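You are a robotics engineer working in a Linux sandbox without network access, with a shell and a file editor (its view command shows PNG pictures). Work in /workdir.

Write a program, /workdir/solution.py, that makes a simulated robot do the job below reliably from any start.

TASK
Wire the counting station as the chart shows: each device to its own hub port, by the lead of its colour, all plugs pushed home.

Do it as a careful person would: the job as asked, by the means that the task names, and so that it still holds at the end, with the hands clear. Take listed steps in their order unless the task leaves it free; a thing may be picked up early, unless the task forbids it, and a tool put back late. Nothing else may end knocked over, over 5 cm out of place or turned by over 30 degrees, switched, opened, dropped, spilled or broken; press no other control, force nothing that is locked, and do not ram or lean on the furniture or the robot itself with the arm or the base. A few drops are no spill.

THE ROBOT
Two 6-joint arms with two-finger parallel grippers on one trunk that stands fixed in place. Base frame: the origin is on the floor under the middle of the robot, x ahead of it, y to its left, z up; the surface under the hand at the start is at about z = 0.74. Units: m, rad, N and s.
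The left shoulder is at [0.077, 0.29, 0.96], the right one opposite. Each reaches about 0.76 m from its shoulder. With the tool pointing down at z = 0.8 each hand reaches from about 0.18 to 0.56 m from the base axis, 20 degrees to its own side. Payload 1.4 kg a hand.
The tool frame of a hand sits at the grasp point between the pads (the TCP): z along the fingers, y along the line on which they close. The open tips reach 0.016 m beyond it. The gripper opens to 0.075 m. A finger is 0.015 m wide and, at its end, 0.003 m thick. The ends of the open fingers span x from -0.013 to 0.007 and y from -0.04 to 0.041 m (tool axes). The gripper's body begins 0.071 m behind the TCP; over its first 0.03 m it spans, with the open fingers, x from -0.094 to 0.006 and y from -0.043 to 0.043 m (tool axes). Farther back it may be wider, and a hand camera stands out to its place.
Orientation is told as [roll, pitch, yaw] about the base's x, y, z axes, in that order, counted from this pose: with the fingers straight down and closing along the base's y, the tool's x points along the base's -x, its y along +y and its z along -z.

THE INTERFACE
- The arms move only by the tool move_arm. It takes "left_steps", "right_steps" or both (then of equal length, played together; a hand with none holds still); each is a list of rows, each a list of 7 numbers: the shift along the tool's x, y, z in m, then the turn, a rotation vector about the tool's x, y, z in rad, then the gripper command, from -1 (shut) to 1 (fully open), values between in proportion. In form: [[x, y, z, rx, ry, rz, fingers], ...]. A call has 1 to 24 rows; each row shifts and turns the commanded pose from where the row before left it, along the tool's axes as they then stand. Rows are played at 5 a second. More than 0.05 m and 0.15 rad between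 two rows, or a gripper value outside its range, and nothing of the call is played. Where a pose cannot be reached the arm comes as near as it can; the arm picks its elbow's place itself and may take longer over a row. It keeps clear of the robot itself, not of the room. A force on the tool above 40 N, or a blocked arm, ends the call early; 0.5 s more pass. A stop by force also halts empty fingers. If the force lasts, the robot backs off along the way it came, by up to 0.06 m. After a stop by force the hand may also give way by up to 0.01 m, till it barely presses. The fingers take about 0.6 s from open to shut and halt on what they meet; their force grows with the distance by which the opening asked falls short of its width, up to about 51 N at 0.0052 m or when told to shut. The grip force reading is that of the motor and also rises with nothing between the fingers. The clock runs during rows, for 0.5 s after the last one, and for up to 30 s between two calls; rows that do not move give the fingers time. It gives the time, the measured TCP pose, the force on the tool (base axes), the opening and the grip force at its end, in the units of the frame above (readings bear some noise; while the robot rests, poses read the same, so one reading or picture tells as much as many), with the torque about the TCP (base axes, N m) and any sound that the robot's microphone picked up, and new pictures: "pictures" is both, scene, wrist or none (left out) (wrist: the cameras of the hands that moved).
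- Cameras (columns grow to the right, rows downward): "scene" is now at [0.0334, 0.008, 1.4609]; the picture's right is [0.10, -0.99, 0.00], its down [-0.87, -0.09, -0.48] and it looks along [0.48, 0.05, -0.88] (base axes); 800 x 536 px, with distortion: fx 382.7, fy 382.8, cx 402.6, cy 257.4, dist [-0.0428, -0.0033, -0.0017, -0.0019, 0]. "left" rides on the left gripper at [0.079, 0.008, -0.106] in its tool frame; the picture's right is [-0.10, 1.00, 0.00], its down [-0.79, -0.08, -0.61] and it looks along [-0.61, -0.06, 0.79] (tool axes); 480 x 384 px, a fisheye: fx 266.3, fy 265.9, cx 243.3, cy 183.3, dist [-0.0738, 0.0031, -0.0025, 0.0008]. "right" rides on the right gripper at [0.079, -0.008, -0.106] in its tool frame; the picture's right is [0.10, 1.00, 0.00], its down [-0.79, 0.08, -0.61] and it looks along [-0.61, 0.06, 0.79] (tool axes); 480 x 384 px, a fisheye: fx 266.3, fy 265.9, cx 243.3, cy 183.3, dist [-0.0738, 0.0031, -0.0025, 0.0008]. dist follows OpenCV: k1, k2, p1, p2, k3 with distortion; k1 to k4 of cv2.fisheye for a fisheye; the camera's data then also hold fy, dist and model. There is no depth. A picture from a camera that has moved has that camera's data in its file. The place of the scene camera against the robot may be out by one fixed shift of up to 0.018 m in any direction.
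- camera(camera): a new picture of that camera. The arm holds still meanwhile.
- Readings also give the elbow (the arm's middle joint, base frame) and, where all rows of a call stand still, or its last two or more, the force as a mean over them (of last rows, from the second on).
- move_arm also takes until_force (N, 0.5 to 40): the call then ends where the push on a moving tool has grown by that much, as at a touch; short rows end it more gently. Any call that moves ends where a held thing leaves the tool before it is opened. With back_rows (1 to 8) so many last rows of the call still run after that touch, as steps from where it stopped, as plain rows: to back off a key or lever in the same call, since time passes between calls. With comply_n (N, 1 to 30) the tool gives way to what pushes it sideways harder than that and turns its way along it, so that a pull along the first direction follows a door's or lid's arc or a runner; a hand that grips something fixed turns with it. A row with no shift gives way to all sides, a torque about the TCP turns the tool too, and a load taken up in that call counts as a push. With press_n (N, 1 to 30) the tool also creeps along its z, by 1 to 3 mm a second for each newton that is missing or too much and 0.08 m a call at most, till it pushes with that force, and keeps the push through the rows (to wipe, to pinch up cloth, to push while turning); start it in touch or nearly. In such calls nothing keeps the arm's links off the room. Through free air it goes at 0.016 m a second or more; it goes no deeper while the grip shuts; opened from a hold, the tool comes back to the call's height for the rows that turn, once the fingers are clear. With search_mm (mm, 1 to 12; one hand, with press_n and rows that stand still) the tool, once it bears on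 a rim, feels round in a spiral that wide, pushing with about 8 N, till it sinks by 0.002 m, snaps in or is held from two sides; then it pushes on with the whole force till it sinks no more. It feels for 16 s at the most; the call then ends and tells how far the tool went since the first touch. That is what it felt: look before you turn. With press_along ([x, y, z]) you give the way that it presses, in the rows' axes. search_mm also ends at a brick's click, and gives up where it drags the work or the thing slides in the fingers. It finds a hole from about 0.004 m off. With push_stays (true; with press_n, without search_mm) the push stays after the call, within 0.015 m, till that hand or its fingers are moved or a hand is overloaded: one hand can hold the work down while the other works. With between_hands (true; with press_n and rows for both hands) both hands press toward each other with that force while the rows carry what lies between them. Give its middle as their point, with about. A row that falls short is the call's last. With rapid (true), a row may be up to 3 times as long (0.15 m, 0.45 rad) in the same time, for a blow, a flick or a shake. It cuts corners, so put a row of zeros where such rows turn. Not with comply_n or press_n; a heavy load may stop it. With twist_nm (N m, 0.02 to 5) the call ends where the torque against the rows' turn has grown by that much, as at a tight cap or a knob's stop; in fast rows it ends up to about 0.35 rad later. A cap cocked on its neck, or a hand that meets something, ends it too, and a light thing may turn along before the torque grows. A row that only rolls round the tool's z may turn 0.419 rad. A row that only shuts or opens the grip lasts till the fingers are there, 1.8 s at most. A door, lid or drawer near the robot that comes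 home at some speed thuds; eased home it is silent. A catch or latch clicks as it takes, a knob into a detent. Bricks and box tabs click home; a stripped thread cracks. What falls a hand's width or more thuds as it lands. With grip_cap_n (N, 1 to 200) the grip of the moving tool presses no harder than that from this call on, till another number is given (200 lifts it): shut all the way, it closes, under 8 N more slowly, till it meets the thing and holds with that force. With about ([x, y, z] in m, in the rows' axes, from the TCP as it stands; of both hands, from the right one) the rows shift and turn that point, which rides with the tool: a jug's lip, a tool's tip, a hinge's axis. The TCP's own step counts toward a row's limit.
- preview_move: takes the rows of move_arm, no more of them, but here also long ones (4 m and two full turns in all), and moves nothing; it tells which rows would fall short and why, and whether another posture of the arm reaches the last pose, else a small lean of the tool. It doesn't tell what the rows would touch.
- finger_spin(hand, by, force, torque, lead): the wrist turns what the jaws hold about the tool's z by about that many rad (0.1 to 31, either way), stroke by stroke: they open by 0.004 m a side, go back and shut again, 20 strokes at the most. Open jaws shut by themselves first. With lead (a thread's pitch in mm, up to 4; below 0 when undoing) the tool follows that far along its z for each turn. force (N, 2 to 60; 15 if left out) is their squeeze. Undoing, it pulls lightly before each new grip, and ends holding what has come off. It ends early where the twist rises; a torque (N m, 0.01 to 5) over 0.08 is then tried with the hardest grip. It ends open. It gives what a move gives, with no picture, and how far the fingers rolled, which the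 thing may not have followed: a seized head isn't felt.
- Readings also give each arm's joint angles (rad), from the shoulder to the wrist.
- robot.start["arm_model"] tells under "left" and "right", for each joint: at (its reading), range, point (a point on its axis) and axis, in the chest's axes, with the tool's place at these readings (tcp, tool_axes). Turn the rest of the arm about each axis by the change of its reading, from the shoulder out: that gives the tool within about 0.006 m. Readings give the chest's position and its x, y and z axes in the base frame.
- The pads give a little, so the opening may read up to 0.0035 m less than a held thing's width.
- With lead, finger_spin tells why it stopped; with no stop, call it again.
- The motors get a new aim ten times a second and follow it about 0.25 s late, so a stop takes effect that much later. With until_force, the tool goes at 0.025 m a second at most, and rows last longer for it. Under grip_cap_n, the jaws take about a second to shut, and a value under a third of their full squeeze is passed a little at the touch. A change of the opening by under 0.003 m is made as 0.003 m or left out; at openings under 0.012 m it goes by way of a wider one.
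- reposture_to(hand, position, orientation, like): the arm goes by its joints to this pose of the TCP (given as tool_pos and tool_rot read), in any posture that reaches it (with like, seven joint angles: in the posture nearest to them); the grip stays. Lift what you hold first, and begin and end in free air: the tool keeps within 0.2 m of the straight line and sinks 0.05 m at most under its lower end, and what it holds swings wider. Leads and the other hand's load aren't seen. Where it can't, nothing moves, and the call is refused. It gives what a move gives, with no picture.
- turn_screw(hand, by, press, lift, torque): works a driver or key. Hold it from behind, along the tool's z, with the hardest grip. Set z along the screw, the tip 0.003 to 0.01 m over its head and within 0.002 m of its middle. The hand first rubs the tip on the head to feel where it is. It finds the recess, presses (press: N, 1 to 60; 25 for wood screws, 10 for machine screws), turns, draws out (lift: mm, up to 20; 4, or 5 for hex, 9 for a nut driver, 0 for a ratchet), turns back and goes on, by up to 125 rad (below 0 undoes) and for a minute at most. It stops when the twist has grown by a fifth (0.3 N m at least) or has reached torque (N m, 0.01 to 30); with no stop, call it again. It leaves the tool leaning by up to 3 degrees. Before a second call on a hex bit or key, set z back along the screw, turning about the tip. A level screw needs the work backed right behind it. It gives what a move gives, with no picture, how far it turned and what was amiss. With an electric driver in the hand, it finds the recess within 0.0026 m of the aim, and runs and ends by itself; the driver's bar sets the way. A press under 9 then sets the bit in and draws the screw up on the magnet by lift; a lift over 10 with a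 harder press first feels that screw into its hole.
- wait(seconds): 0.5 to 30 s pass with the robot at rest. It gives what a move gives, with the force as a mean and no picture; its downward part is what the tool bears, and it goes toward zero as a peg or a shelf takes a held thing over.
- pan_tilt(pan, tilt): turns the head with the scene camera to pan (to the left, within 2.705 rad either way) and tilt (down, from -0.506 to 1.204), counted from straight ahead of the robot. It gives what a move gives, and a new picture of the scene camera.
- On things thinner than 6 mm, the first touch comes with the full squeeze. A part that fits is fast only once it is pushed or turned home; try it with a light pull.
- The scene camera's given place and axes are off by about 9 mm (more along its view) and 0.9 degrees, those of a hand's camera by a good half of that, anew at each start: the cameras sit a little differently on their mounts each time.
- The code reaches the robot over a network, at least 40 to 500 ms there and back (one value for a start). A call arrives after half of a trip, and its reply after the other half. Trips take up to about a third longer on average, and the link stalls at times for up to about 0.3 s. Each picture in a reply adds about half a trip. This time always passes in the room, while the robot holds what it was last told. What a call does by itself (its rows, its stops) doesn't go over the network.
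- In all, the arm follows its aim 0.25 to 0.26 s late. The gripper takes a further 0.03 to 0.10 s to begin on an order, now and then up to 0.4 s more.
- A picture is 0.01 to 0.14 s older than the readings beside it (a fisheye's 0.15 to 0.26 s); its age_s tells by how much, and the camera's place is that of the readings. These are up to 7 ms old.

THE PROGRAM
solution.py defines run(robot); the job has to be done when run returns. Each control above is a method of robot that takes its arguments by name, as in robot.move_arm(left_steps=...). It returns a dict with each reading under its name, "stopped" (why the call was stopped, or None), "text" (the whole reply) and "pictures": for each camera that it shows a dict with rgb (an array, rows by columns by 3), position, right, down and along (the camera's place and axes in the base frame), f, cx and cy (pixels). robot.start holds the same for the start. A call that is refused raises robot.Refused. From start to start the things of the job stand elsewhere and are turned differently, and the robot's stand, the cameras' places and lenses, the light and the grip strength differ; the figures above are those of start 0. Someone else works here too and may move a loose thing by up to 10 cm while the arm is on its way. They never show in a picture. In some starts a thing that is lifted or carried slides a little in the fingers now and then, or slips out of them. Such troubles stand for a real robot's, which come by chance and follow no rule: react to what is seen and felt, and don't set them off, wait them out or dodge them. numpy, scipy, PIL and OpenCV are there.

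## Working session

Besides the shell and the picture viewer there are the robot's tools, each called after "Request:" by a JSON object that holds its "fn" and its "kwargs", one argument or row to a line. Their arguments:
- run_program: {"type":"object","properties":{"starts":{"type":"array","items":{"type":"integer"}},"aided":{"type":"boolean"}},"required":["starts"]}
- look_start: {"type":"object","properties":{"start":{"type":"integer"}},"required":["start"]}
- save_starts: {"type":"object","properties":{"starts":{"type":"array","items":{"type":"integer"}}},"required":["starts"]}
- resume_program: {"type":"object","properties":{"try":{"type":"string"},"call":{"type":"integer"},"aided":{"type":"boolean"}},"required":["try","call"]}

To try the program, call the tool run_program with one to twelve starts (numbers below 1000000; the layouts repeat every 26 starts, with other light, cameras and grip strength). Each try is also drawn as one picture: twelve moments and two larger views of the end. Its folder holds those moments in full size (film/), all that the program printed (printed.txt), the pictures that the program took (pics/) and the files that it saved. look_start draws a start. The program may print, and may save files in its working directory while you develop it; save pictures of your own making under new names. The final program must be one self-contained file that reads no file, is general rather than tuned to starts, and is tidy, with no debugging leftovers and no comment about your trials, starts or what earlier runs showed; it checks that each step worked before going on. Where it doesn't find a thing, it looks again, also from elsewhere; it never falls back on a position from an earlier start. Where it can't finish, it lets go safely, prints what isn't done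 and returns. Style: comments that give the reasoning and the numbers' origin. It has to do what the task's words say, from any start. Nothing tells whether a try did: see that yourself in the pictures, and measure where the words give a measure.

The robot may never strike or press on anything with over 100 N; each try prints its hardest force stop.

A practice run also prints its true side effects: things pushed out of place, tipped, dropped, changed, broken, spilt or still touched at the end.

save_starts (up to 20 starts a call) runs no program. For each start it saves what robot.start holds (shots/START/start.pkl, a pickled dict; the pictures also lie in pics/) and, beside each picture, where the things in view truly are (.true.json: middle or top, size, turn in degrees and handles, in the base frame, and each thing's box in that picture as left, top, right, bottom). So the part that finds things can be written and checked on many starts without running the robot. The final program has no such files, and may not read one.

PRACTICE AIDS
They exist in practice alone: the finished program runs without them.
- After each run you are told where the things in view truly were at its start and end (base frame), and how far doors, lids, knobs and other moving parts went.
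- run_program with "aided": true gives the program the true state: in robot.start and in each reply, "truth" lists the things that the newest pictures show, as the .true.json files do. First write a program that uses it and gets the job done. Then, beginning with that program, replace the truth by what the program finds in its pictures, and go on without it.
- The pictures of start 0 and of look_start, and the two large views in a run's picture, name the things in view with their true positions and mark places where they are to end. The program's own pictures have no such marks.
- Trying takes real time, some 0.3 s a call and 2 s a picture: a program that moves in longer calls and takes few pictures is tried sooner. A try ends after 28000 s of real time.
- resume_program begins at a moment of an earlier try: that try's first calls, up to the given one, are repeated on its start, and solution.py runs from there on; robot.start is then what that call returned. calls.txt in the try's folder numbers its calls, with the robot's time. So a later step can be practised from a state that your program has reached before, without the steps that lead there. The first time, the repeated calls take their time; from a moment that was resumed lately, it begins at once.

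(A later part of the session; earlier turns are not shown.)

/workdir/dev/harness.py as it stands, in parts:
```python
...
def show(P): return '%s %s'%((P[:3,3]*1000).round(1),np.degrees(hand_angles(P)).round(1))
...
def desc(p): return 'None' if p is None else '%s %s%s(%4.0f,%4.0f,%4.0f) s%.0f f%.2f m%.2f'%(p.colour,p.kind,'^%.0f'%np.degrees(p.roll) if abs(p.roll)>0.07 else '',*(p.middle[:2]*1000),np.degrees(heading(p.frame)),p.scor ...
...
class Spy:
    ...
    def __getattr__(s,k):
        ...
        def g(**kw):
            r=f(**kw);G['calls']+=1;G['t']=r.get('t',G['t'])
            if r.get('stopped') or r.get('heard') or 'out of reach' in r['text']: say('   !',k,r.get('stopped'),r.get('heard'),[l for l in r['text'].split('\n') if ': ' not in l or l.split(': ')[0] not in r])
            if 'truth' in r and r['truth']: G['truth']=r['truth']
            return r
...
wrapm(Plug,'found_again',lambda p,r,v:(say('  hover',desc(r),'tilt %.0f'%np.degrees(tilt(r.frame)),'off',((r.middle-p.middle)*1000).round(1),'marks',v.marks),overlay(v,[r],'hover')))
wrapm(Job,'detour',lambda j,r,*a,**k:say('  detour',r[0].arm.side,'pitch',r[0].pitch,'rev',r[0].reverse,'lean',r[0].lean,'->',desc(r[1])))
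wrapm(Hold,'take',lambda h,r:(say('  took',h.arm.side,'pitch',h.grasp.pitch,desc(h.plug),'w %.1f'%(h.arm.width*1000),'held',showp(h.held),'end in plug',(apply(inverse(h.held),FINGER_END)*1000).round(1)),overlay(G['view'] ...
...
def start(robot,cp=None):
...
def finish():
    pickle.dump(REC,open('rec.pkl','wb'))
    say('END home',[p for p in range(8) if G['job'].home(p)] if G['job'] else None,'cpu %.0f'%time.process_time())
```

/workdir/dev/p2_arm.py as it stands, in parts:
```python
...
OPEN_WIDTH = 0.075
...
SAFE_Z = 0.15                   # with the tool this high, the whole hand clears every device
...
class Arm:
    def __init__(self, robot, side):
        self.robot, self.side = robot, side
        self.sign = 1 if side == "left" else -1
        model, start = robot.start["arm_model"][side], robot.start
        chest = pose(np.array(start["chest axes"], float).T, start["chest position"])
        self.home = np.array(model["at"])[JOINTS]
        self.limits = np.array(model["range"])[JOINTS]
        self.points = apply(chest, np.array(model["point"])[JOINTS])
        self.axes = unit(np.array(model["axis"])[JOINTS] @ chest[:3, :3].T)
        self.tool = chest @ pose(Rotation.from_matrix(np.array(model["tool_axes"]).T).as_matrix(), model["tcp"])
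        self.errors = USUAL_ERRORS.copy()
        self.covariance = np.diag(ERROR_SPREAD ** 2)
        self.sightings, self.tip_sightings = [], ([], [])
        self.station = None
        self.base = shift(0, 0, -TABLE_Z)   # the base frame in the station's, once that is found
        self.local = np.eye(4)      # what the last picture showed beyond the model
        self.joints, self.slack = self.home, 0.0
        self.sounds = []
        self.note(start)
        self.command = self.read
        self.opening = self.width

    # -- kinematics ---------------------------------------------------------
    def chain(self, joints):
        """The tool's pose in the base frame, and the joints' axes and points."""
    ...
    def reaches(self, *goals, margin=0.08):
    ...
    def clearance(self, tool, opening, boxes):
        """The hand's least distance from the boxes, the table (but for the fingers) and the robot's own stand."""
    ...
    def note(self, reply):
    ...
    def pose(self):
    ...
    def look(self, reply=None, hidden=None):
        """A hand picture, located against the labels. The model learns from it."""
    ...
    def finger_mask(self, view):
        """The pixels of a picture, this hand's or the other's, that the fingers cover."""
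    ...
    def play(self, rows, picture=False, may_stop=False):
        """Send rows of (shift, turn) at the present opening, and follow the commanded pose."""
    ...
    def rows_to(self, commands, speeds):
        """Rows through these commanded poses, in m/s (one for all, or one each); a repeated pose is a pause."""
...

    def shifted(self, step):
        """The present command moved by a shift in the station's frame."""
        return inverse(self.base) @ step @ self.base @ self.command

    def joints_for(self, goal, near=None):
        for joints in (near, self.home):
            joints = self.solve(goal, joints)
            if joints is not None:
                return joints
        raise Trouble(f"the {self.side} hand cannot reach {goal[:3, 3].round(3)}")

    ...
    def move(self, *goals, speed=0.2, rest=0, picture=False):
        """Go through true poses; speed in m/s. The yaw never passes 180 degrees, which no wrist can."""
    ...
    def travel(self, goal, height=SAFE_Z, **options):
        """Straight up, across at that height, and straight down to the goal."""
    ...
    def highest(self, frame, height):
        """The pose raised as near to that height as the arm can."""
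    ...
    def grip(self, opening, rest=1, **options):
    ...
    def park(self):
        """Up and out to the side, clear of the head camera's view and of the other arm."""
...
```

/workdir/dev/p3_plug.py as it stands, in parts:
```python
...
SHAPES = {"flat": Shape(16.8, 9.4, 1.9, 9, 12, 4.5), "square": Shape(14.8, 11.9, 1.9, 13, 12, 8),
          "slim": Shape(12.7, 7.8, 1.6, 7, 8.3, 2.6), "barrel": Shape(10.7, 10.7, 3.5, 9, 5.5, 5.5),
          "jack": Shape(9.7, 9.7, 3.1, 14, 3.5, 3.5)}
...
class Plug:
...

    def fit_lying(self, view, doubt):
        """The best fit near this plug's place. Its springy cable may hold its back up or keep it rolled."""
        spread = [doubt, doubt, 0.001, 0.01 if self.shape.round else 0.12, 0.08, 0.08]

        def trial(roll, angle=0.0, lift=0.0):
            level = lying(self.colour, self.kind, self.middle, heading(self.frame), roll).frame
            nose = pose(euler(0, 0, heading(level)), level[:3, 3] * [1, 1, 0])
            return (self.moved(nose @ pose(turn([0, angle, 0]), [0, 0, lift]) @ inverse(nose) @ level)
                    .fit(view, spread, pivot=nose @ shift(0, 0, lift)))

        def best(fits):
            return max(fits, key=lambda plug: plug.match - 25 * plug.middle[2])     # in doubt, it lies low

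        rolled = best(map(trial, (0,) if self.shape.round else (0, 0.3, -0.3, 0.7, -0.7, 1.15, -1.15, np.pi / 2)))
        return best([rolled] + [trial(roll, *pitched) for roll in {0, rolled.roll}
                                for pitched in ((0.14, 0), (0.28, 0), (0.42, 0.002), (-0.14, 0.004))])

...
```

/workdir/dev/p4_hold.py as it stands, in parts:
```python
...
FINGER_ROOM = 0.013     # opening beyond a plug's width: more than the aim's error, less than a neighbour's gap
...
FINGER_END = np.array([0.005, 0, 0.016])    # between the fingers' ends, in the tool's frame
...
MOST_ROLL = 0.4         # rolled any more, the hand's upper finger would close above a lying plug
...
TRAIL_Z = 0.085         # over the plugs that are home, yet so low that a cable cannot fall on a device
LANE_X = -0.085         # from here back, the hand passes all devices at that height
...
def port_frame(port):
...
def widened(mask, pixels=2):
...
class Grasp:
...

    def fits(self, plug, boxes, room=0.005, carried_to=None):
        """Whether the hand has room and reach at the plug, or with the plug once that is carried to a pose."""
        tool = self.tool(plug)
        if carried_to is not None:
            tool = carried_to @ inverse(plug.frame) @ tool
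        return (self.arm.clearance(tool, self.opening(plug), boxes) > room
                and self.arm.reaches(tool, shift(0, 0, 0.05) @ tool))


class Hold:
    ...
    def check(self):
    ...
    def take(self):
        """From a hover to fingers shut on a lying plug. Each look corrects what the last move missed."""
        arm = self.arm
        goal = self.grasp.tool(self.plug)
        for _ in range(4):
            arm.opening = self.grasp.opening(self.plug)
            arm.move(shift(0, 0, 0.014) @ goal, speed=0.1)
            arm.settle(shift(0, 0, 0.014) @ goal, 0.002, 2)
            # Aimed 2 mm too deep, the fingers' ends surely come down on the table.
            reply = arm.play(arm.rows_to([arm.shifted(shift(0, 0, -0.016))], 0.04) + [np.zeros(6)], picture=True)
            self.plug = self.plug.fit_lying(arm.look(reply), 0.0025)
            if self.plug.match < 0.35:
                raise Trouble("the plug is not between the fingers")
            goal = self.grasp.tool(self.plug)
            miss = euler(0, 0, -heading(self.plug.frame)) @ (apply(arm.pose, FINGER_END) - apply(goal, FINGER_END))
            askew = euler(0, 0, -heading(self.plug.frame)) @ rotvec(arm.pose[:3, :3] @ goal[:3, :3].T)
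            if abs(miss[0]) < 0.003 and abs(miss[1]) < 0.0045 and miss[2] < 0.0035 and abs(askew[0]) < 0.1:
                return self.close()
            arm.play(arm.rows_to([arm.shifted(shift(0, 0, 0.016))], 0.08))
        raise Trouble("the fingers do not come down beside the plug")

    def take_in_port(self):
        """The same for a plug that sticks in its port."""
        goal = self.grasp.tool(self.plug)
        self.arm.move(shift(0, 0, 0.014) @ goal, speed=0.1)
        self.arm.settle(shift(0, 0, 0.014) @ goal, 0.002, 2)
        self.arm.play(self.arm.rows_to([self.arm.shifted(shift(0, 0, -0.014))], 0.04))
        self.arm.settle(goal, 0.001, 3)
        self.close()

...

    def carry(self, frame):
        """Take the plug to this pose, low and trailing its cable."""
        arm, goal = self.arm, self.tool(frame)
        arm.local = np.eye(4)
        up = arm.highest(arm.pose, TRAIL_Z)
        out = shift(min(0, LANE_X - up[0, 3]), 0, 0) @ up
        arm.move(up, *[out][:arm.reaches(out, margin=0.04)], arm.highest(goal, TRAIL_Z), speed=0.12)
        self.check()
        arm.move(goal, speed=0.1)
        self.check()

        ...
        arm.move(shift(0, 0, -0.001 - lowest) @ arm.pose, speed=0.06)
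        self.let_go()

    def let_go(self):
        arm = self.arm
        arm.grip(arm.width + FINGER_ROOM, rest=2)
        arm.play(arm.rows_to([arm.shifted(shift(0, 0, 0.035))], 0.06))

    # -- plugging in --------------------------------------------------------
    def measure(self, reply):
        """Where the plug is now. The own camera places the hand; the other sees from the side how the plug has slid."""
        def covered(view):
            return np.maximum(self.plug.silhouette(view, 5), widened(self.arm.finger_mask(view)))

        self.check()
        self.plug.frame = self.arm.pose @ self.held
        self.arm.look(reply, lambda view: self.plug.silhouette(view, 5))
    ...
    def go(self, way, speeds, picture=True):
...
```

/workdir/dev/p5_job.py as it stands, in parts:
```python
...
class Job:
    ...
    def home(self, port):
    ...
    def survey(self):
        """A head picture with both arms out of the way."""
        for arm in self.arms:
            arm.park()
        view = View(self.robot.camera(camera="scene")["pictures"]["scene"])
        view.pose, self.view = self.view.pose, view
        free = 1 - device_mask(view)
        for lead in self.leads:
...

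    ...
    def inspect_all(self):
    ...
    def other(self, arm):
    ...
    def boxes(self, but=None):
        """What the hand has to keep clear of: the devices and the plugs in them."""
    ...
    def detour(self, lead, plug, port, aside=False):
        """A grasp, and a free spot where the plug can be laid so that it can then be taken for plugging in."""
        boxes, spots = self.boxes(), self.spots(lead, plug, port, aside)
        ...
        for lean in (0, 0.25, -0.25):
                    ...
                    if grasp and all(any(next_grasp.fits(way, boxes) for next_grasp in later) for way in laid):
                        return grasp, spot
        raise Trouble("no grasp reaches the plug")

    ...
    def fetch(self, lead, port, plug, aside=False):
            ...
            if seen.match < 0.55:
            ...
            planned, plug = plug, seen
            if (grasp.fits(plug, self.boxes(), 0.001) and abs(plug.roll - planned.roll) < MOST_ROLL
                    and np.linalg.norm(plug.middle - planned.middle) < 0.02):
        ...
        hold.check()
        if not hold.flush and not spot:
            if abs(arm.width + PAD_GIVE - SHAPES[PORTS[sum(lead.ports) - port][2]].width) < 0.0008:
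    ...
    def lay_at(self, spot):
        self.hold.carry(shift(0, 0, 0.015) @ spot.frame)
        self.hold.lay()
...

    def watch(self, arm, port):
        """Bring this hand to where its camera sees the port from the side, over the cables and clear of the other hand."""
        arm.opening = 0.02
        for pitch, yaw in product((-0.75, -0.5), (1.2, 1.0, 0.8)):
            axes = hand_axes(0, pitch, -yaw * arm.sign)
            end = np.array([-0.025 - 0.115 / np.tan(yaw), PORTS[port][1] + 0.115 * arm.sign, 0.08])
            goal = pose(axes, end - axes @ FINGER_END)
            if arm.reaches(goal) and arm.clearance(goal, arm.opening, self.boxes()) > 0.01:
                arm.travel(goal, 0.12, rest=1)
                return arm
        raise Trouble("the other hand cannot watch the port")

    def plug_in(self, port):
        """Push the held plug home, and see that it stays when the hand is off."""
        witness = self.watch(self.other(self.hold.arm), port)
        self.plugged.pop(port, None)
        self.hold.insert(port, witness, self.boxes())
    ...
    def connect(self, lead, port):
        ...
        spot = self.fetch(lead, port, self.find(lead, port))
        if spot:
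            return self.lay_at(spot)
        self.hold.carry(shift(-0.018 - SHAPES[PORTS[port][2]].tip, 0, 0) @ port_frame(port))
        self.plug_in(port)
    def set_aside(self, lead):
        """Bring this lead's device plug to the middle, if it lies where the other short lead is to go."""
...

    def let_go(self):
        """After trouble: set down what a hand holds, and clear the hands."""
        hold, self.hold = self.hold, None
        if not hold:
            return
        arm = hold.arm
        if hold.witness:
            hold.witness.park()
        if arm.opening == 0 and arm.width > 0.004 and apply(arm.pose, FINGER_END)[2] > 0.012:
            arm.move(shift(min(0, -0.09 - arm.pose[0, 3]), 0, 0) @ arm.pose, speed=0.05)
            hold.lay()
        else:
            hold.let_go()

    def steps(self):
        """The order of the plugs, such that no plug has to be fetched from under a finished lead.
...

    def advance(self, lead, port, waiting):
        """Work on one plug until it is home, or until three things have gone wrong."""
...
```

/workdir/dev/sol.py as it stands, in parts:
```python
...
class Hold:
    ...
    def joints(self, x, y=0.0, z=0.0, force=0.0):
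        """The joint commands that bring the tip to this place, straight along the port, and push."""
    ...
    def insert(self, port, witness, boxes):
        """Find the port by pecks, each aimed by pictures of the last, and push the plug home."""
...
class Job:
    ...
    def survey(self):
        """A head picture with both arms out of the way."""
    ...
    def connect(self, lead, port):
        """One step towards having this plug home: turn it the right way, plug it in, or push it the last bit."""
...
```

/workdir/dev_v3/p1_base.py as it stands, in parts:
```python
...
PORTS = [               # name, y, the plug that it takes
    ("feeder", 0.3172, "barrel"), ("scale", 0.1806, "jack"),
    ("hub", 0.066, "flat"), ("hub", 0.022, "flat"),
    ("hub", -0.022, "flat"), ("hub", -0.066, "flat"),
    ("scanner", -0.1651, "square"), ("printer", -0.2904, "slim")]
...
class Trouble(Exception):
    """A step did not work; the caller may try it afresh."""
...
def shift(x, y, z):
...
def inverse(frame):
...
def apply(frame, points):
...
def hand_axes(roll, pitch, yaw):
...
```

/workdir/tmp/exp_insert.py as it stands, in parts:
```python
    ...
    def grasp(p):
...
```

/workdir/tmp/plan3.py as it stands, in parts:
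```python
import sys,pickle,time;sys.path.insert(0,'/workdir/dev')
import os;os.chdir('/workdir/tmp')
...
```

```bash
cd /workdir; ls -la --time-style=full-iso runs/02[12]*/cp_0[12]* runs/02[12]*/printed.txt
```

```text
-rw-r--r-- 1 agent agent 2465568 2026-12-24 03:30:47.817787390 +0000 runs/021_start0/cp_020.pkl
-rw-r--r-- 1 agent agent    7142 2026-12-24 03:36:00.170998988 +0000 runs/021_start0/printed.txt
-rw-r--r-- 1 agent agent 2482816 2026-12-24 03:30:47.103012362 +0000 runs/021_start1/cp_020.pkl
-rw-r--r-- 1 agent agent    3762 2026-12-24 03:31:41.677055209 +0000 runs/021_start1/printed.txt
```

```bash
cd /workdir; for s in 0 1; do grep -v "^ *File\|^    [a-z~^]" runs/021_start$s/printed.txt | cut -c1-150; done; grep -n "out of reach" -r runs/021_start1/calls.txt | head -3; tail -4 runs/021_start1/calls.txt | cut -c1-400; cat tmp/tops.py
```

```text
  19    40 cal left 5 True [-0.5 -0.5 -0.1  1.6  2.   2.2]
  19    40 cal right 5 True [ 0.4 -0.6  0.1 -1.9 -0.4 -6.4]
  19    40 station [469.1  14.  740. ] [0.  0.  1.1]
  20    40 SURVEY home []
  20    40   sees radi blue flat(-116, -28,  90) s481 f0.78 m0.95 blue jack( -68, -28,  89) s295 f0.73 m0.90
  20    40   detour right pitch -0.6 rev False lean 0 -> blue jack( -70,  20,  51) s0 f0.00 m0.00
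  21    48   hover blue jack( -68, -29,  90) s0 f0.00 m0.98 tilt 1 off [ 0.7 -0.4  0.2] marks 218
  26    54   took right pitch -0.6 blue jack( -68, -28,  90) s0 f0.00 m0.85 w 8.8 held [-13.7   0.   23.5] [180.  -34.6 180. ] end in plug [-19.7   0.
  34    67 SURVEY home []
  34    67   sees radi blue flat(-116,  36,  60) s498 f0.82 m0.95 blue jack( -69,  21,  59) s295 f0.75 m0.93
  34    67   sees radi blue flat(-116,  36,  60) s498 f0.82 m0.95 blue jack( -69,  21,  59) s295 f0.75 m0.93
  35    73   hover blue flat(-116,  35,  61) s0 f0.00 m0.98 tilt 1 off [-0.2 -1.3  0.6] marks 238
  39    79   took left pitch -0.5 blue flat(-115,  35,  61) s0 f0.00 m0.97 w 15.8 held [-14.2   0.   21.2] [180.  -28.1 180. ] end in plug [-19.4   0.
  44    88     tip flat [-18.1  -0.2   4.1] rpy [-0.   0.3 -0.1] m0.91 end [-19.9  -5.2] p-28.6 F [ 0.  1. -1.] marks 209
  46    90     tip flat [-3.7 -0.7  1.5] rpy [-0.1 -0.3  0.1] m0.87 end [-20.3  -5.2] p-28.5 F [-1. -1. -1.] marks 201
  48    95     tip flat [ 2.  -0.1 -0.2] rpy [-0.2 -0.3 -0.1] m0.82 end [-19.9  -4.8] p-28.4 F [-5.  1. -1.] marks 193
  50    98     tip flat [ 4.9 -0.  -0.1] rpy [-0.1 -0.8  0.2] m0.90 end [-20.6  -4.7] p-27.9 F [-3.  0. -2.] marks 195
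  51   104    ! move_arm None snap []
  57   114   inspect 2 x -0.3 m0.90 marks 358
  60   118 SURVEY home [2]
  60   118   sees radi blue jack( -32,  24,  -1) s257 f0.72 m0.95
  60   118   sees radi red flat( -67, 126,-108) s400 f0.65 m0.97 red square(-112, 142,-109) s371 f0.62 m0.97
  60   118   detour right pitch -0.6 rev True lean 0 -> red flat( -70, 135, -73) s0 f0.00 m0.00
  61   126   hover red flat( -67, 125,-110) s0 f0.00 m0.99 tilt 1 off [-0.4 -0.7  0.1] marks 182
  65   131   took right pitch -0.6 red flat( -67, 126,-109) s0 f0.00 m0.62 w 15.8 held [12.7  0.   7.3] [180.   32.8   0. ] end in plug [-11.2   0.   
  73   144 SURVEY home [2]
  73   144   sees radi blue jack( -32,  24,  -1) s255 f0.71 m0.95
  73   144   sees radi red flat( -69, 138, -76) s453 f0.73 m0.95 red square(-119, 136, -81) s416 f0.69 m0.96
  74   150   hover red flat( -69, 137, -78) s0 f0.00 m0.87 tilt -3 off [-0.1 -0.5 -0.2] marks 130
  78   155   took left pitch -0.7 red flat( -69, 137, -78) s0 f0.00 m0.97 w 16.1 held [-11.5   0.   26.3] [180.  -43.1 180. ] end in plug [-19.1   0. 
  83   164     tip flat [-15.8   1.6   2.7] rpy [ 0.2  2.3 -0.2] m0.91 end [-17.8  -4.7] p-45.3 F [-0. -0.  2.] marks 164
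  85   167     tip flat [-6.2 -1.7  1.3] rpy [-0.3 -0.9  0. ] m0.78 end [-17.5  -4.6] p-44.6 F [-1. -0. -0.] marks 131
  87   171     tip flat [-0.2  2.6 -3.6] rpy [ 0.6  0.6 -0.1] m0.94 end [-17.6  -4.2] p-44.6 F [-7.  0. -0.] marks 122
  89   176     tip flat [ 2.1  0.6 -0.4] rpy [0.4 0.9 0. ] m0.93 end [-17.6  -4.1] p-45.4 F [-6.  1. -1.] marks 117
  91   179     tip flat [ 5.   0.3 -0.2] rpy [-0.  -0.4  0. ] m0.86 end [-18.5  -4. ] p-44.7 F [-1. -0. -2.] marks 112
  92   183    ! move_arm None snap []
 100   200   inspect 5 x 0.1 m0.89 marks 349
 103   204 SURVEY home [2, 5]
 103   204   sees radi red square^-90(-111,  47,  76) s356 f0.69 m0.95
 103   204   detour right pitch -0.6 rev False lean 0 -> red square^-44( -70, -30,  14) s0 f0.00 m0.00
 104   210   hover red square^-89(-111,  47,  77) s0 f0.00 m0.98 tilt -1 off [-0.6 -0.3  0.8] marks 208
 113   220   took right pitch -0.6 red square^88(-111,  49,  76) s0 f0.00 m0.88 w 11.0 held [-12.8   0.   19.1] [ -92.1  -27.6 -180. ] end in plug [-1
red square plug: the right hand cannot reach [-0.078 -0.024  0.017]
 118   228 SURVEY home [2, 5]
 118   228   sees radi red square^-90(-112,  48,  77) s347 f0.67 m0.96
 118   228   detour right pitch -0.6 rev False lean 0 -> red square^-136( -70, -30,  14) s0 f0.00 m0.00
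 119   234   hover red square^-86(-112,  49,  79) s0 f0.00 m0.97 tilt -4 off [-0.7  0.5  0.8] marks 210
 123   239   took right pitch -0.6 red square^90(-113,  49,  80) s0 f0.00 m0.47 w 11.2 held [-12.9   0.   23.3] [ -94.1  -40.2 -180. ] end in plug [-1
red square plug: the right hand cannot reach [-0.079 -0.039  0.017]
 128   246 SURVEY home [2, 5]
 128   246   sees radi red square^-90(-111,  48,  78) s335 f0.65 m0.96
 128   246   detour right pitch -0.6 rev False lean 0 -> red square^-44( -70, -30,   4) s0 f0.00 m0.00
 129   252   hover red square^-85(-111,  48,  82) s0 f0.00 m0.94 tilt -5 off [-0.7  0.7  0.6] marks 209
 133   258   took right pitch -0.6 red square^-86(-112,  46,  83) s0 f0.00 m0.74 w 11.2 held [-8.5  0.  24.9] [  88.4  -56.8 -180. ] end in plug [-14.
red square plug: the right hand cannot reach [-0.081 -0.036  0.012]
 136   267 END home [2, 5] cpu 19
Traceback (most recent call last):
sol.Trouble: the right hand cannot reach [-0.081 -0.036  0.012]

During handling of the above exception, another exception occurred:

Traceback (most recent call last):
sol.Trouble: the right hand cannot reach [-0.09  -0.036  0.031]
  19    39 cal left 5 True [ 0.4 -0.5  0.4 -0.4  1.   3.4]
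  19    39 cal right 5 True [-0.5  0.2  0.   1.  -0.8 -4.1]
  19    39 station [451.7 -41.6 740. ] [ 0.   0.  -1.1]
  20    39 SURVEY home []
  20    39   sees radi blue flat(-162, -54,  94) s511 f0.83 m0.90 blue jack(-114, -51,  93) s313 f0.77 m0.93
  20    39   detour right pitch -0.6 rev False lean 0 -> blue jack( -90, -10,  58) s0 f0.00 m0.00
  21    44   hover blue jack(-114, -49,  95) s0 f0.00 m0.98 tilt 0 off [-0.3  2.   0.5] marks 236
  24    48   took right pitch -0.6 blue jack(-115, -48,  94) s0 f0.00 m0.89 w 8.9 held [-14.6   0.   25.2] [180.  -32.8 180. ] end in plug [-21.5   0.
  32    60 SURVEY home []
  32    60   sees radi blue flat(-175, -17,  92) s517 f0.83 m0.94 blue jack( -90, -11,  73) s308 f0.76 m0.92
  32    60   sees radi blue flat(-175, -17,  92) s517 f0.83 m0.94 blue jack( -90, -11,  73) s308 f0.76 m0.92
  33    67   hover blue flat(-176, -16,  92) s0 f0.00 m0.92 tilt -1 off [-1.2  0.7  1.3] marks 239
  37    72   took right pitch -0.7 blue flat(-176, -17,  92) s0 f0.00 m0.87 w 15.9 held [-10.5   0.   24.3] [180.  -39.6 180. ] end in plug [-17.2   0
  40    81    ! move_arm None None []
blue flat plug: the left arm stopped (out of reach)
  41    82    ! move_arm None None []
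  41    82 END home [] cpu 6
Traceback (most recent call last):
sol.Trouble: the left arm stopped (out of reach)

During handling of the above exception, another exception occurred:

Traceback (most recent call last):
sol.Trouble: the right arm stopped (out of reach)
38 76.9 s move_arm
39 78.0 s move_arm
40 81.2 s move_arm
41 82.0 s move_arm
import sys,glob,cv2,numpy as np
d=sys.argv[1];a=int(sys.argv[2]) if len(sys.argv)>2 else 0;b=int(sys.argv[3]) if len(sys.argv)>3 else a+12
F=sorted(glob.glob('/workdir/runs/%s*/top_*.jpg'%d))[a:b]
T=[cv2.imread(f) for f in F]
while len(T)%2: T.append(T[0]*0)
cv2.imwrite('/workdir/tmp/a.png',np.vstack([np.hstack(T[i:i+2]) for i in range(0,len(T),2)]))
```

```bash
cd /workdir; python3 - <<'EOF'
f='dev/harness.py';s=open(f).read()
s=s.replace("[l for l in r['text'].split('\\n') if ': ' not in l or l.split(': ')[0] not in r])","[l for l in r['text'].split('\\n') if 'reach' in l or ': ' not in l])")
open(f,'w').write(s)
EOF
cat > solution.py <<'EOF'
import sys; sys.path.insert(0,'/workdir/dev')
from harness import *
def run(robot):
    job=start(robot,'/workdir/runs/021_start1/cp_032.pkl');job.survey()
    G['verb']=2
    lead=[l for l in job.leads if l.colour=='blue'][0]
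    try: job.connect(lead,2)
    except Trouble as e: print(e)
    for a in job.arms: print(show(a.pose),show(a.read),a.joints.round(2))
EOF
python3 tmp/tops.py 021_start0 0 8
```

```text
(no output)
```

Request:
{"fn": "resume_program", "kwargs": {
  "try": "021_start1",
  "call": 32
}}

```text
start 1: the program ran to its end; ended at 81 s after 9 calls; force stops 0; side effects: count blue lead a is still touched; picture: runs/022_start1/film.png
truly, at the start (base frame, m): green lead middle [0.523, 0.374, 0.742]; green flat plug middle [0.384, 0.393, 0.745], turned 72.0 degrees; green barrel plug middle [0.399, 0.439, 0.745], turned 72.0 degrees; blue lead middle [0.329, -0.183, 0.742]; blue flat plug middle [0.299, -0.093, 0.745], turned 4.0 degrees; blue jack plug middle [0.346, -0.087, 0.745], turned 4.0 degrees; red lead middle [0.375, 0.154, 0.742]; red flat plug middle [0.342, 0.068, 0.745], turned 144.0 degrees; red square plug middle [0.302, 0.094, 0.746], turned 144.0 degrees; yellow lead middle [0.5, -0.469, 0.742]; yellow flat plug middle [0.37, -0.5, 0.745], turned 93.0 degrees; yellow slim plug middle [0.369, -0.452, 0.744], turned 93.0 degrees
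truly, at the end (base frame, m): green lead middle [0.523, 0.374, 0.742]; green flat plug middle [0.384, 0.393, 0.745], turned 72.0 degrees; green barrel plug middle [0.399, 0.439, 0.745], turned 72.0 degrees; blue lead middle [0.321, 0.014, 0.753]; blue flat plug middle [0.418, 0.028, 0.779], turned -89.0 degrees; blue jack plug middle [0.403, -0.038, 0.745], turned -104.0 degrees; red lead middle [0.375, 0.154, 0.742]; red flat plug middle [0.342, 0.068, 0.745], turned 144.0 degrees; red square plug middle [0.302, 0.094, 0.746], turned 144.0 degrees; yellow lead middle [0.5, -0.469, 0.742]; yellow flat plug middle [0.37, -0.5, 0.745], turned 93.0 degrees; yellow slim plug middle [0.369, -0.452, 0.744], turned 93.0 degrees; wiring chart middle [0.777, 0.015, 0.873], turned -69.0 degrees
  33     0 SURVEY home []
  33     0   sees radi blue flat(-175, -17,  92) s515 f0.83 m0.94 blue jack( -90, -11,  74) s308 f0.76 m0.91
  34    66       r [-171.8  -29.7   70.3] [ -0.3 -39.9  92. ] lag [ 1.6 -0.7  3.9] F [0.3 0.2 0.8] w 0.0297
  34    66   hover blue flat(-176, -15,  92) s0 f0.00 m0.95 tilt -2 off [-1.2  1.1  1.2] marks 231
  35    67       r [-174.7  -27.4   32.7] [ -0.1 -41.7  92.4] lag [ 1.  -0.1  2.5] F [-0.4 -0.3  0.9] w 0.0297
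  36    68       r [-175.4  -27.7   30.5] [ -0.  -41.7  92.3] lag [ 1.2 -0.4  2.3] F [0.4 0.3 0.4] w 0.0297
  37    70       r [-176.2  -26.8   18.5] [  0.1 -42.   92.5] lag [0.9 0.2 6.2] F [-1.1 -4.3  8. ] w 0.0297
  38    71       r [-179.5  -27.1   18. ] [  1.3 -42.4  91.6] lag [-2.8 -0.3  5.8] F [-0.7 -3.9  6.7] w 0.0159
  38    71   took right pitch -0.7 blue flat(-176, -16,  93) s0 f0.00 m0.90 w 15.9 held [-10.7   0.   25.4] [180.  -41.3 180. ] end in plug [-18.    0.   -3.3]
  39    76       r [-52.4  64.5  86.5] [  0.2 -41.3   0.1] lag [-1.2 -0.9  1.5] F [-1.9 -1.1  0. ] w 0.0159
  40    78       r [-50.6  65.7  48.5] [  0.1 -41.2  -0.1] lag [ 1.2 -0.3  2.5] F [-1.1 -1.   1.3] w 0.0159
  41    80    ! move_arm None None ['left hand out of reach, approached as far as the arm can: row 12 (row 12: the arm would meet the other arm; short by 0.01 m and 0.035 rad)']
the left arm stopped (out of reach)
[-77.7 197.9 124. ] [ -0.3 -42.1 -65.8] [384.1 154.  866.4] [  2.1 -43.1 -70.8] [ 0.24  0.13  2.26  0.24  0.98 -0.83]
[-50.6  65.7  48.5] [  0.1 -41.2  -0.1] [408.1  34.1 795.5] [  5.7 -43.   -7.4] [0.89 0.68 1.8  0.12 2.12 0.82]
```

View /workdir/tmp/a.png

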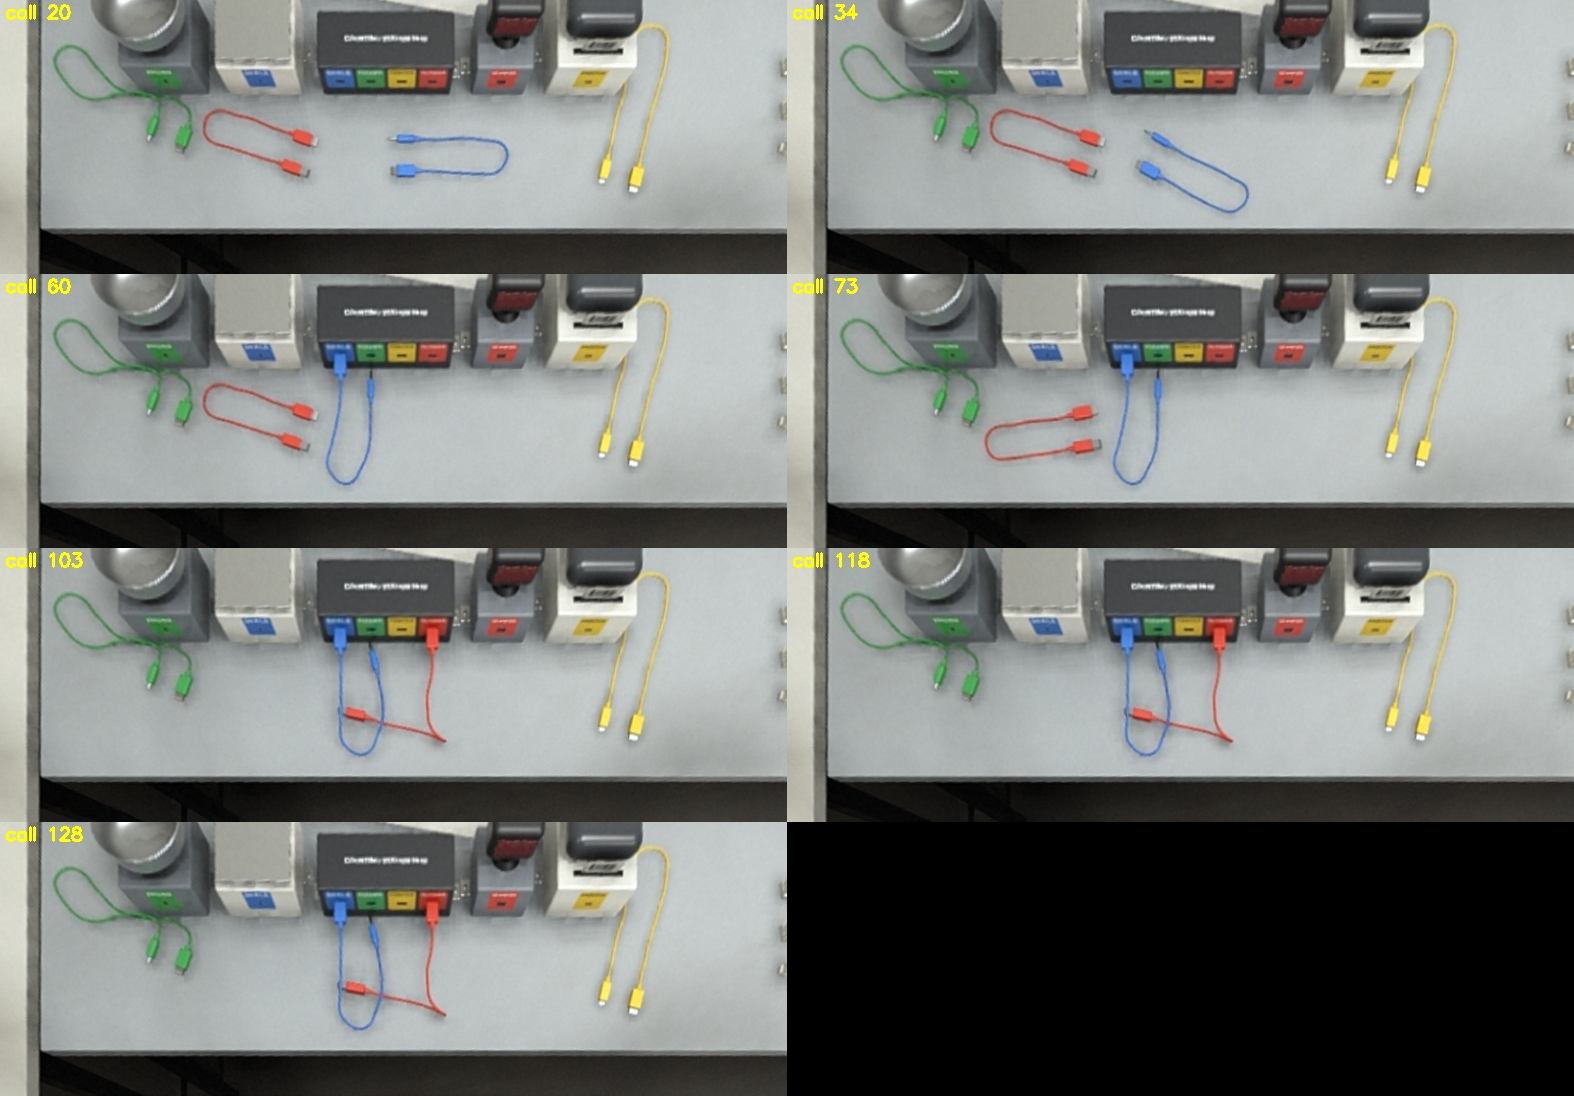

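```bash
cd /workdir; cp tmp/stub.py solution.py; cat > tmp/ed.py <<'EOF'
def sub(f,a,b,n=1):
    f='/workdir/dev/'+f;s=open(f).read(); assert s.count(a)==n,(f,a,s.count(a)); open(f,'w').write(s.replace(a,b))
def between(f,a,b,new):
    f='/workdir/dev/'+f;s=open(f).read(); i=s.index(a); j=s.index(b,i+1) if b else len(s); open(f,'w').write(s[:i]+new+s[j:])
A,P,H,J,B='p2_arm.py','p3_plug.py','p4_hold.py','p5_job.py','p1_base.py'
EOF
python3 - <<'EOF'
import sys;sys.path.insert(0,'tmp')
from ed import *
between(A,'    def shifted(self','    def joints_for','''    def nudge(self, x, y, z, speed, picture=False):
        """Shift the hand along the station's axes, as far as it will go."""
        rows = self.rows_to([inverse(self.base) @ shift(x, y, z) @ self.base @ self.command], speed)
        return self.play(rows + [np.zeros(6)] * picture, picture, may_stop=True)

''')
between(A,'        self.local = np.eye(4)\n        self.move(self.highest(self.pose, SAFE_Z), self.base @ aside',None,'''        self.local = np.eye(4)
        try:
            self.move(self.highest(self.pose, SAFE_Z), self.base @ aside, speed=0.24)
        except Trouble:     # too near to the robot's own body for the straight way: get clear of the table at least
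            self.nudge(0, 0, max(0, SAFE_Z - self.pose[2, 3]), 0.1)
        # This makes the commanded pose exactly known again, whatever stops there were.
        self.note(self.robot.reposture_to(hand=self.side, position=place, orientation=angles))
        self.command = aside
''')
sub(P,'def fit_lying(self, view, doubt):','def fit_lying(self, view, doubt, hidden=None):')
sub(P,'pivot=nose @ shift(0, 0, lift)))','pivot=nose @ shift(0, 0, lift), hidden=hidden))')
sub(H,'''            reply = arm.play(arm.rows_to([arm.shifted(shift(0, 0, -0.016))], 0.04) + [np.zeros(6)], picture=True)
            self.plug = self.plug.fit_lying(arm.look(reply), 0.0025)
''','''            view = arm.look(arm.nudge(0, 0, -0.016, 0.04, picture=True))
            self.plug = self.plug.fit_lying(view, 0.0025, widened(arm.finger_mask(view), 1))
''')
sub(H,'arm.play(arm.rows_to([arm.shifted(shift(0, 0, 0.016))], 0.08))','arm.nudge(0, 0, 0.016, 0.08)')
sub(H,'self.arm.play(self.arm.rows_to([self.arm.shifted(shift(0, 0, -0.014))], 0.04))','self.arm.nudge(0, 0, -0.014, 0.04)')
between(H,'    def carry(self','    # -- plugging in','''    def carry(self, goal):
        """Take the tool to this pose, low and trailing the cable."""
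        arm = self.arm
        arm.local = np.eye(4)
        up = arm.highest(arm.pose, TRAIL_Z)
        out = shift(min(0, LANE_X - up[0, 3]), 0, 0) @ up
        arm.move(up, *[out][:arm.reaches(out, margin=0.04)], arm.highest(goal, TRAIL_Z), speed=0.12)
        self.check()
        arm.move(goal, speed=0.1)
        self.check()

    def lay(self):
        """Down until a finger's end is on the table, and let go."""
        arm = self.arm
        lowest = apply(arm.pose, FINGER_END)[2] - abs(arm.pose[2, 1]) * arm.width / 2
        arm.nudge(0, 0, -0.002 - lowest, 0.05)
        self.let_go()

    def let_go(self):
        self.arm.grip(min(self.arm.width + FINGER_ROOM, OPEN_WIDTH), rest=2, may_stop=True)
        self.arm.nudge(0, 0, 0.035, 0.06)

''')
sub(H,'''    def fits(self, plug, boxes, room=0.005, carried_to=None):
        """Whether the hand has room and reach at the plug, or with the plug once that is carried to a pose."""
        tool = self.tool(plug)
        if carried_to is not None:
            tool = carried_to @ inverse(plug.frame) @ tool
''','''    def carried(self, plug, frame):
        """The tool's pose once it has carried the plug to this one."""
        return frame @ inverse(plug.frame) @ self.tool(plug)

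    def fits(self, plug, boxes, room=0.005, carried_to=None):
        """Whether the hand has room and reach at the plug, or with the plug once that is carried to a pose."""
        tool = self.tool(plug) if carried_to is None else self.carried(plug, carried_to)
''')
sub(J,'return grasp, spot\n','return grasp, grasp.carried(plug, spot.frame)\n')
sub(J,'"""A grasp, and a free spot where the plug can be laid so that it can then be taken for plugging in."""','"""A grasp, and the tool\'s pose at a free spot from which the plug can then be taken for plugging in."""')
sub(J,'abs(plug.roll - planned.roll) < MOST_ROLL','abs(np.sin(plug.roll - planned.roll)) < MOST_ROLL')
sub(J,'if not hold.flush and not spot:','if spot is None and not hold.flush:')
sub(J,'self.hold.carry(shift(0, 0, 0.015) @ spot.frame)','self.hold.carry(shift(0, 0, 0.015) @ spot)')
sub(J,'        if spot:\n','        if spot is not None:\n')
sub(J,'self.hold.carry(shift(-0.018 - SHAPES[PORTS[port][2]].tip, 0, 0) @ port_frame(port))','self.hold.carry(self.hold.tool(shift(-0.018 - self.hold.plug.shape.tip, 0, 0) @ port_frame(port)))')
between(J,'    def watch(self','    def plug_in','''    def watch(self, arm, port):
        """Bring this hand to where its camera sees the port from the side, over the cables and clear of the other hand."""
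        arm.opening = 0.02
        for gap, pitch, yaw in product((0.135, 0.16), (-0.75, -0.5), (1.2, 1.0, 0.8)):
            axes = hand_axes(0, pitch, -yaw * arm.sign)
            end = np.array([-0.025 - gap / np.tan(yaw), PORTS[port][1] + gap * arm.sign, 0.08])
            goal = pose(axes, end - axes @ FINGER_END)
            if arm.reaches(goal) and arm.clearance(goal, arm.opening, self.boxes()) > 0.01:
                try:
                    arm.travel(goal, 0.11, rest=1)
                    return arm
                except Trouble:     # the robot keeps its arms further apart than that
                    continue
        raise Trouble("the other hand cannot watch the port")

''')
between(J,'    def let_go(self','    def steps(self','''    def let_go(self):
        """After trouble: set down what a hand holds."""
        hold, self.hold = self.hold, None
        if not hold:
            return
        arm = hold.arm
        self.other(arm).park()
        if arm.opening == 0 and arm.width > 0.004 and apply(arm.pose, FINGER_END)[2] > 0.012:
            arm.nudge(min(0, -0.09 - arm.pose[0, 3]), 0, 0, 0.05)
            hold.lay()
        else:
            hold.let_go()

''')
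sub(J,'''        """A head picture with both arms out of the way."""
        for arm in self.arms:
            arm.park()
''','''        """A head picture with both arms out of the way."""
        if any("pop" in sound for arm in self.arms for sound in arm.sounds):    # a plug has come out somewhere
            self.inspect_all()
        self.clear_hands()
''')
between(J,'    def advance(self',None,'''    def clear_hands(self):
        self.let_go()
        for arm in self.arms:
            arm.park()

    def advance(self, lead, port, waiting):
        """Work on one plug until it is home, or until three things have gone wrong."""
        troubles = 0
        for count in range(7):
            if self.home(port) or troubles == 3:
                return
            try:
                self.let_go()
                self.survey()
                if not (waiting and count < 3 and waiting.device not in self.plugged and self.set_aside(waiting)):
                    self.connect(lead, port)
            except (Trouble, self.robot.Refused) as trouble:
                print(f"{lead.colour} {PORTS[port][2]} plug: {trouble}")
                troubles += 1

    def work(self):
        self.survey()
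        steps = self.steps()
        for _ in range(3):
            for step in steps:
                self.advance(*step)
            self.let_go()
            self.inspect_all()
            if all(map(self.home, range(len(PORTS)))):
                break
        self.survey()
''')
sub('harness.py',"'->',desc(r[1])))","'->',show(r[1])))")
sub('harness.py',"'cpu %.0f'%time.process_time())","'cpu %.0f'%time.process_time(),'MB',resource.getrusage(0).ru_maxrss//1000)")
sub('harness.py',"import sys,pickle","import resource,sys,pickle")
EOF
grep -n "shifted" dev/p*.py; bash dev/build.sh; python3 tmp/plan3.py | tail -12
```

```text
   0.0s
yellow slim( -12,-240,  90) s0 f0.00 m0.00 direct None
no grasp reaches the plug
   0.2s
yellow slim( -20,-290, 180) s0 f0.00 m0.00 direct None
no grasp reaches the plug
   0.2s
yellow slim(  30,-222,   0) s0 f0.00 m0.00 direct None
no grasp reaches the plug
   0.2s
yellow slim(  60,-450,   0) s0 f0.00 m0.00 direct ('right', -0.7)
   0.0s
```

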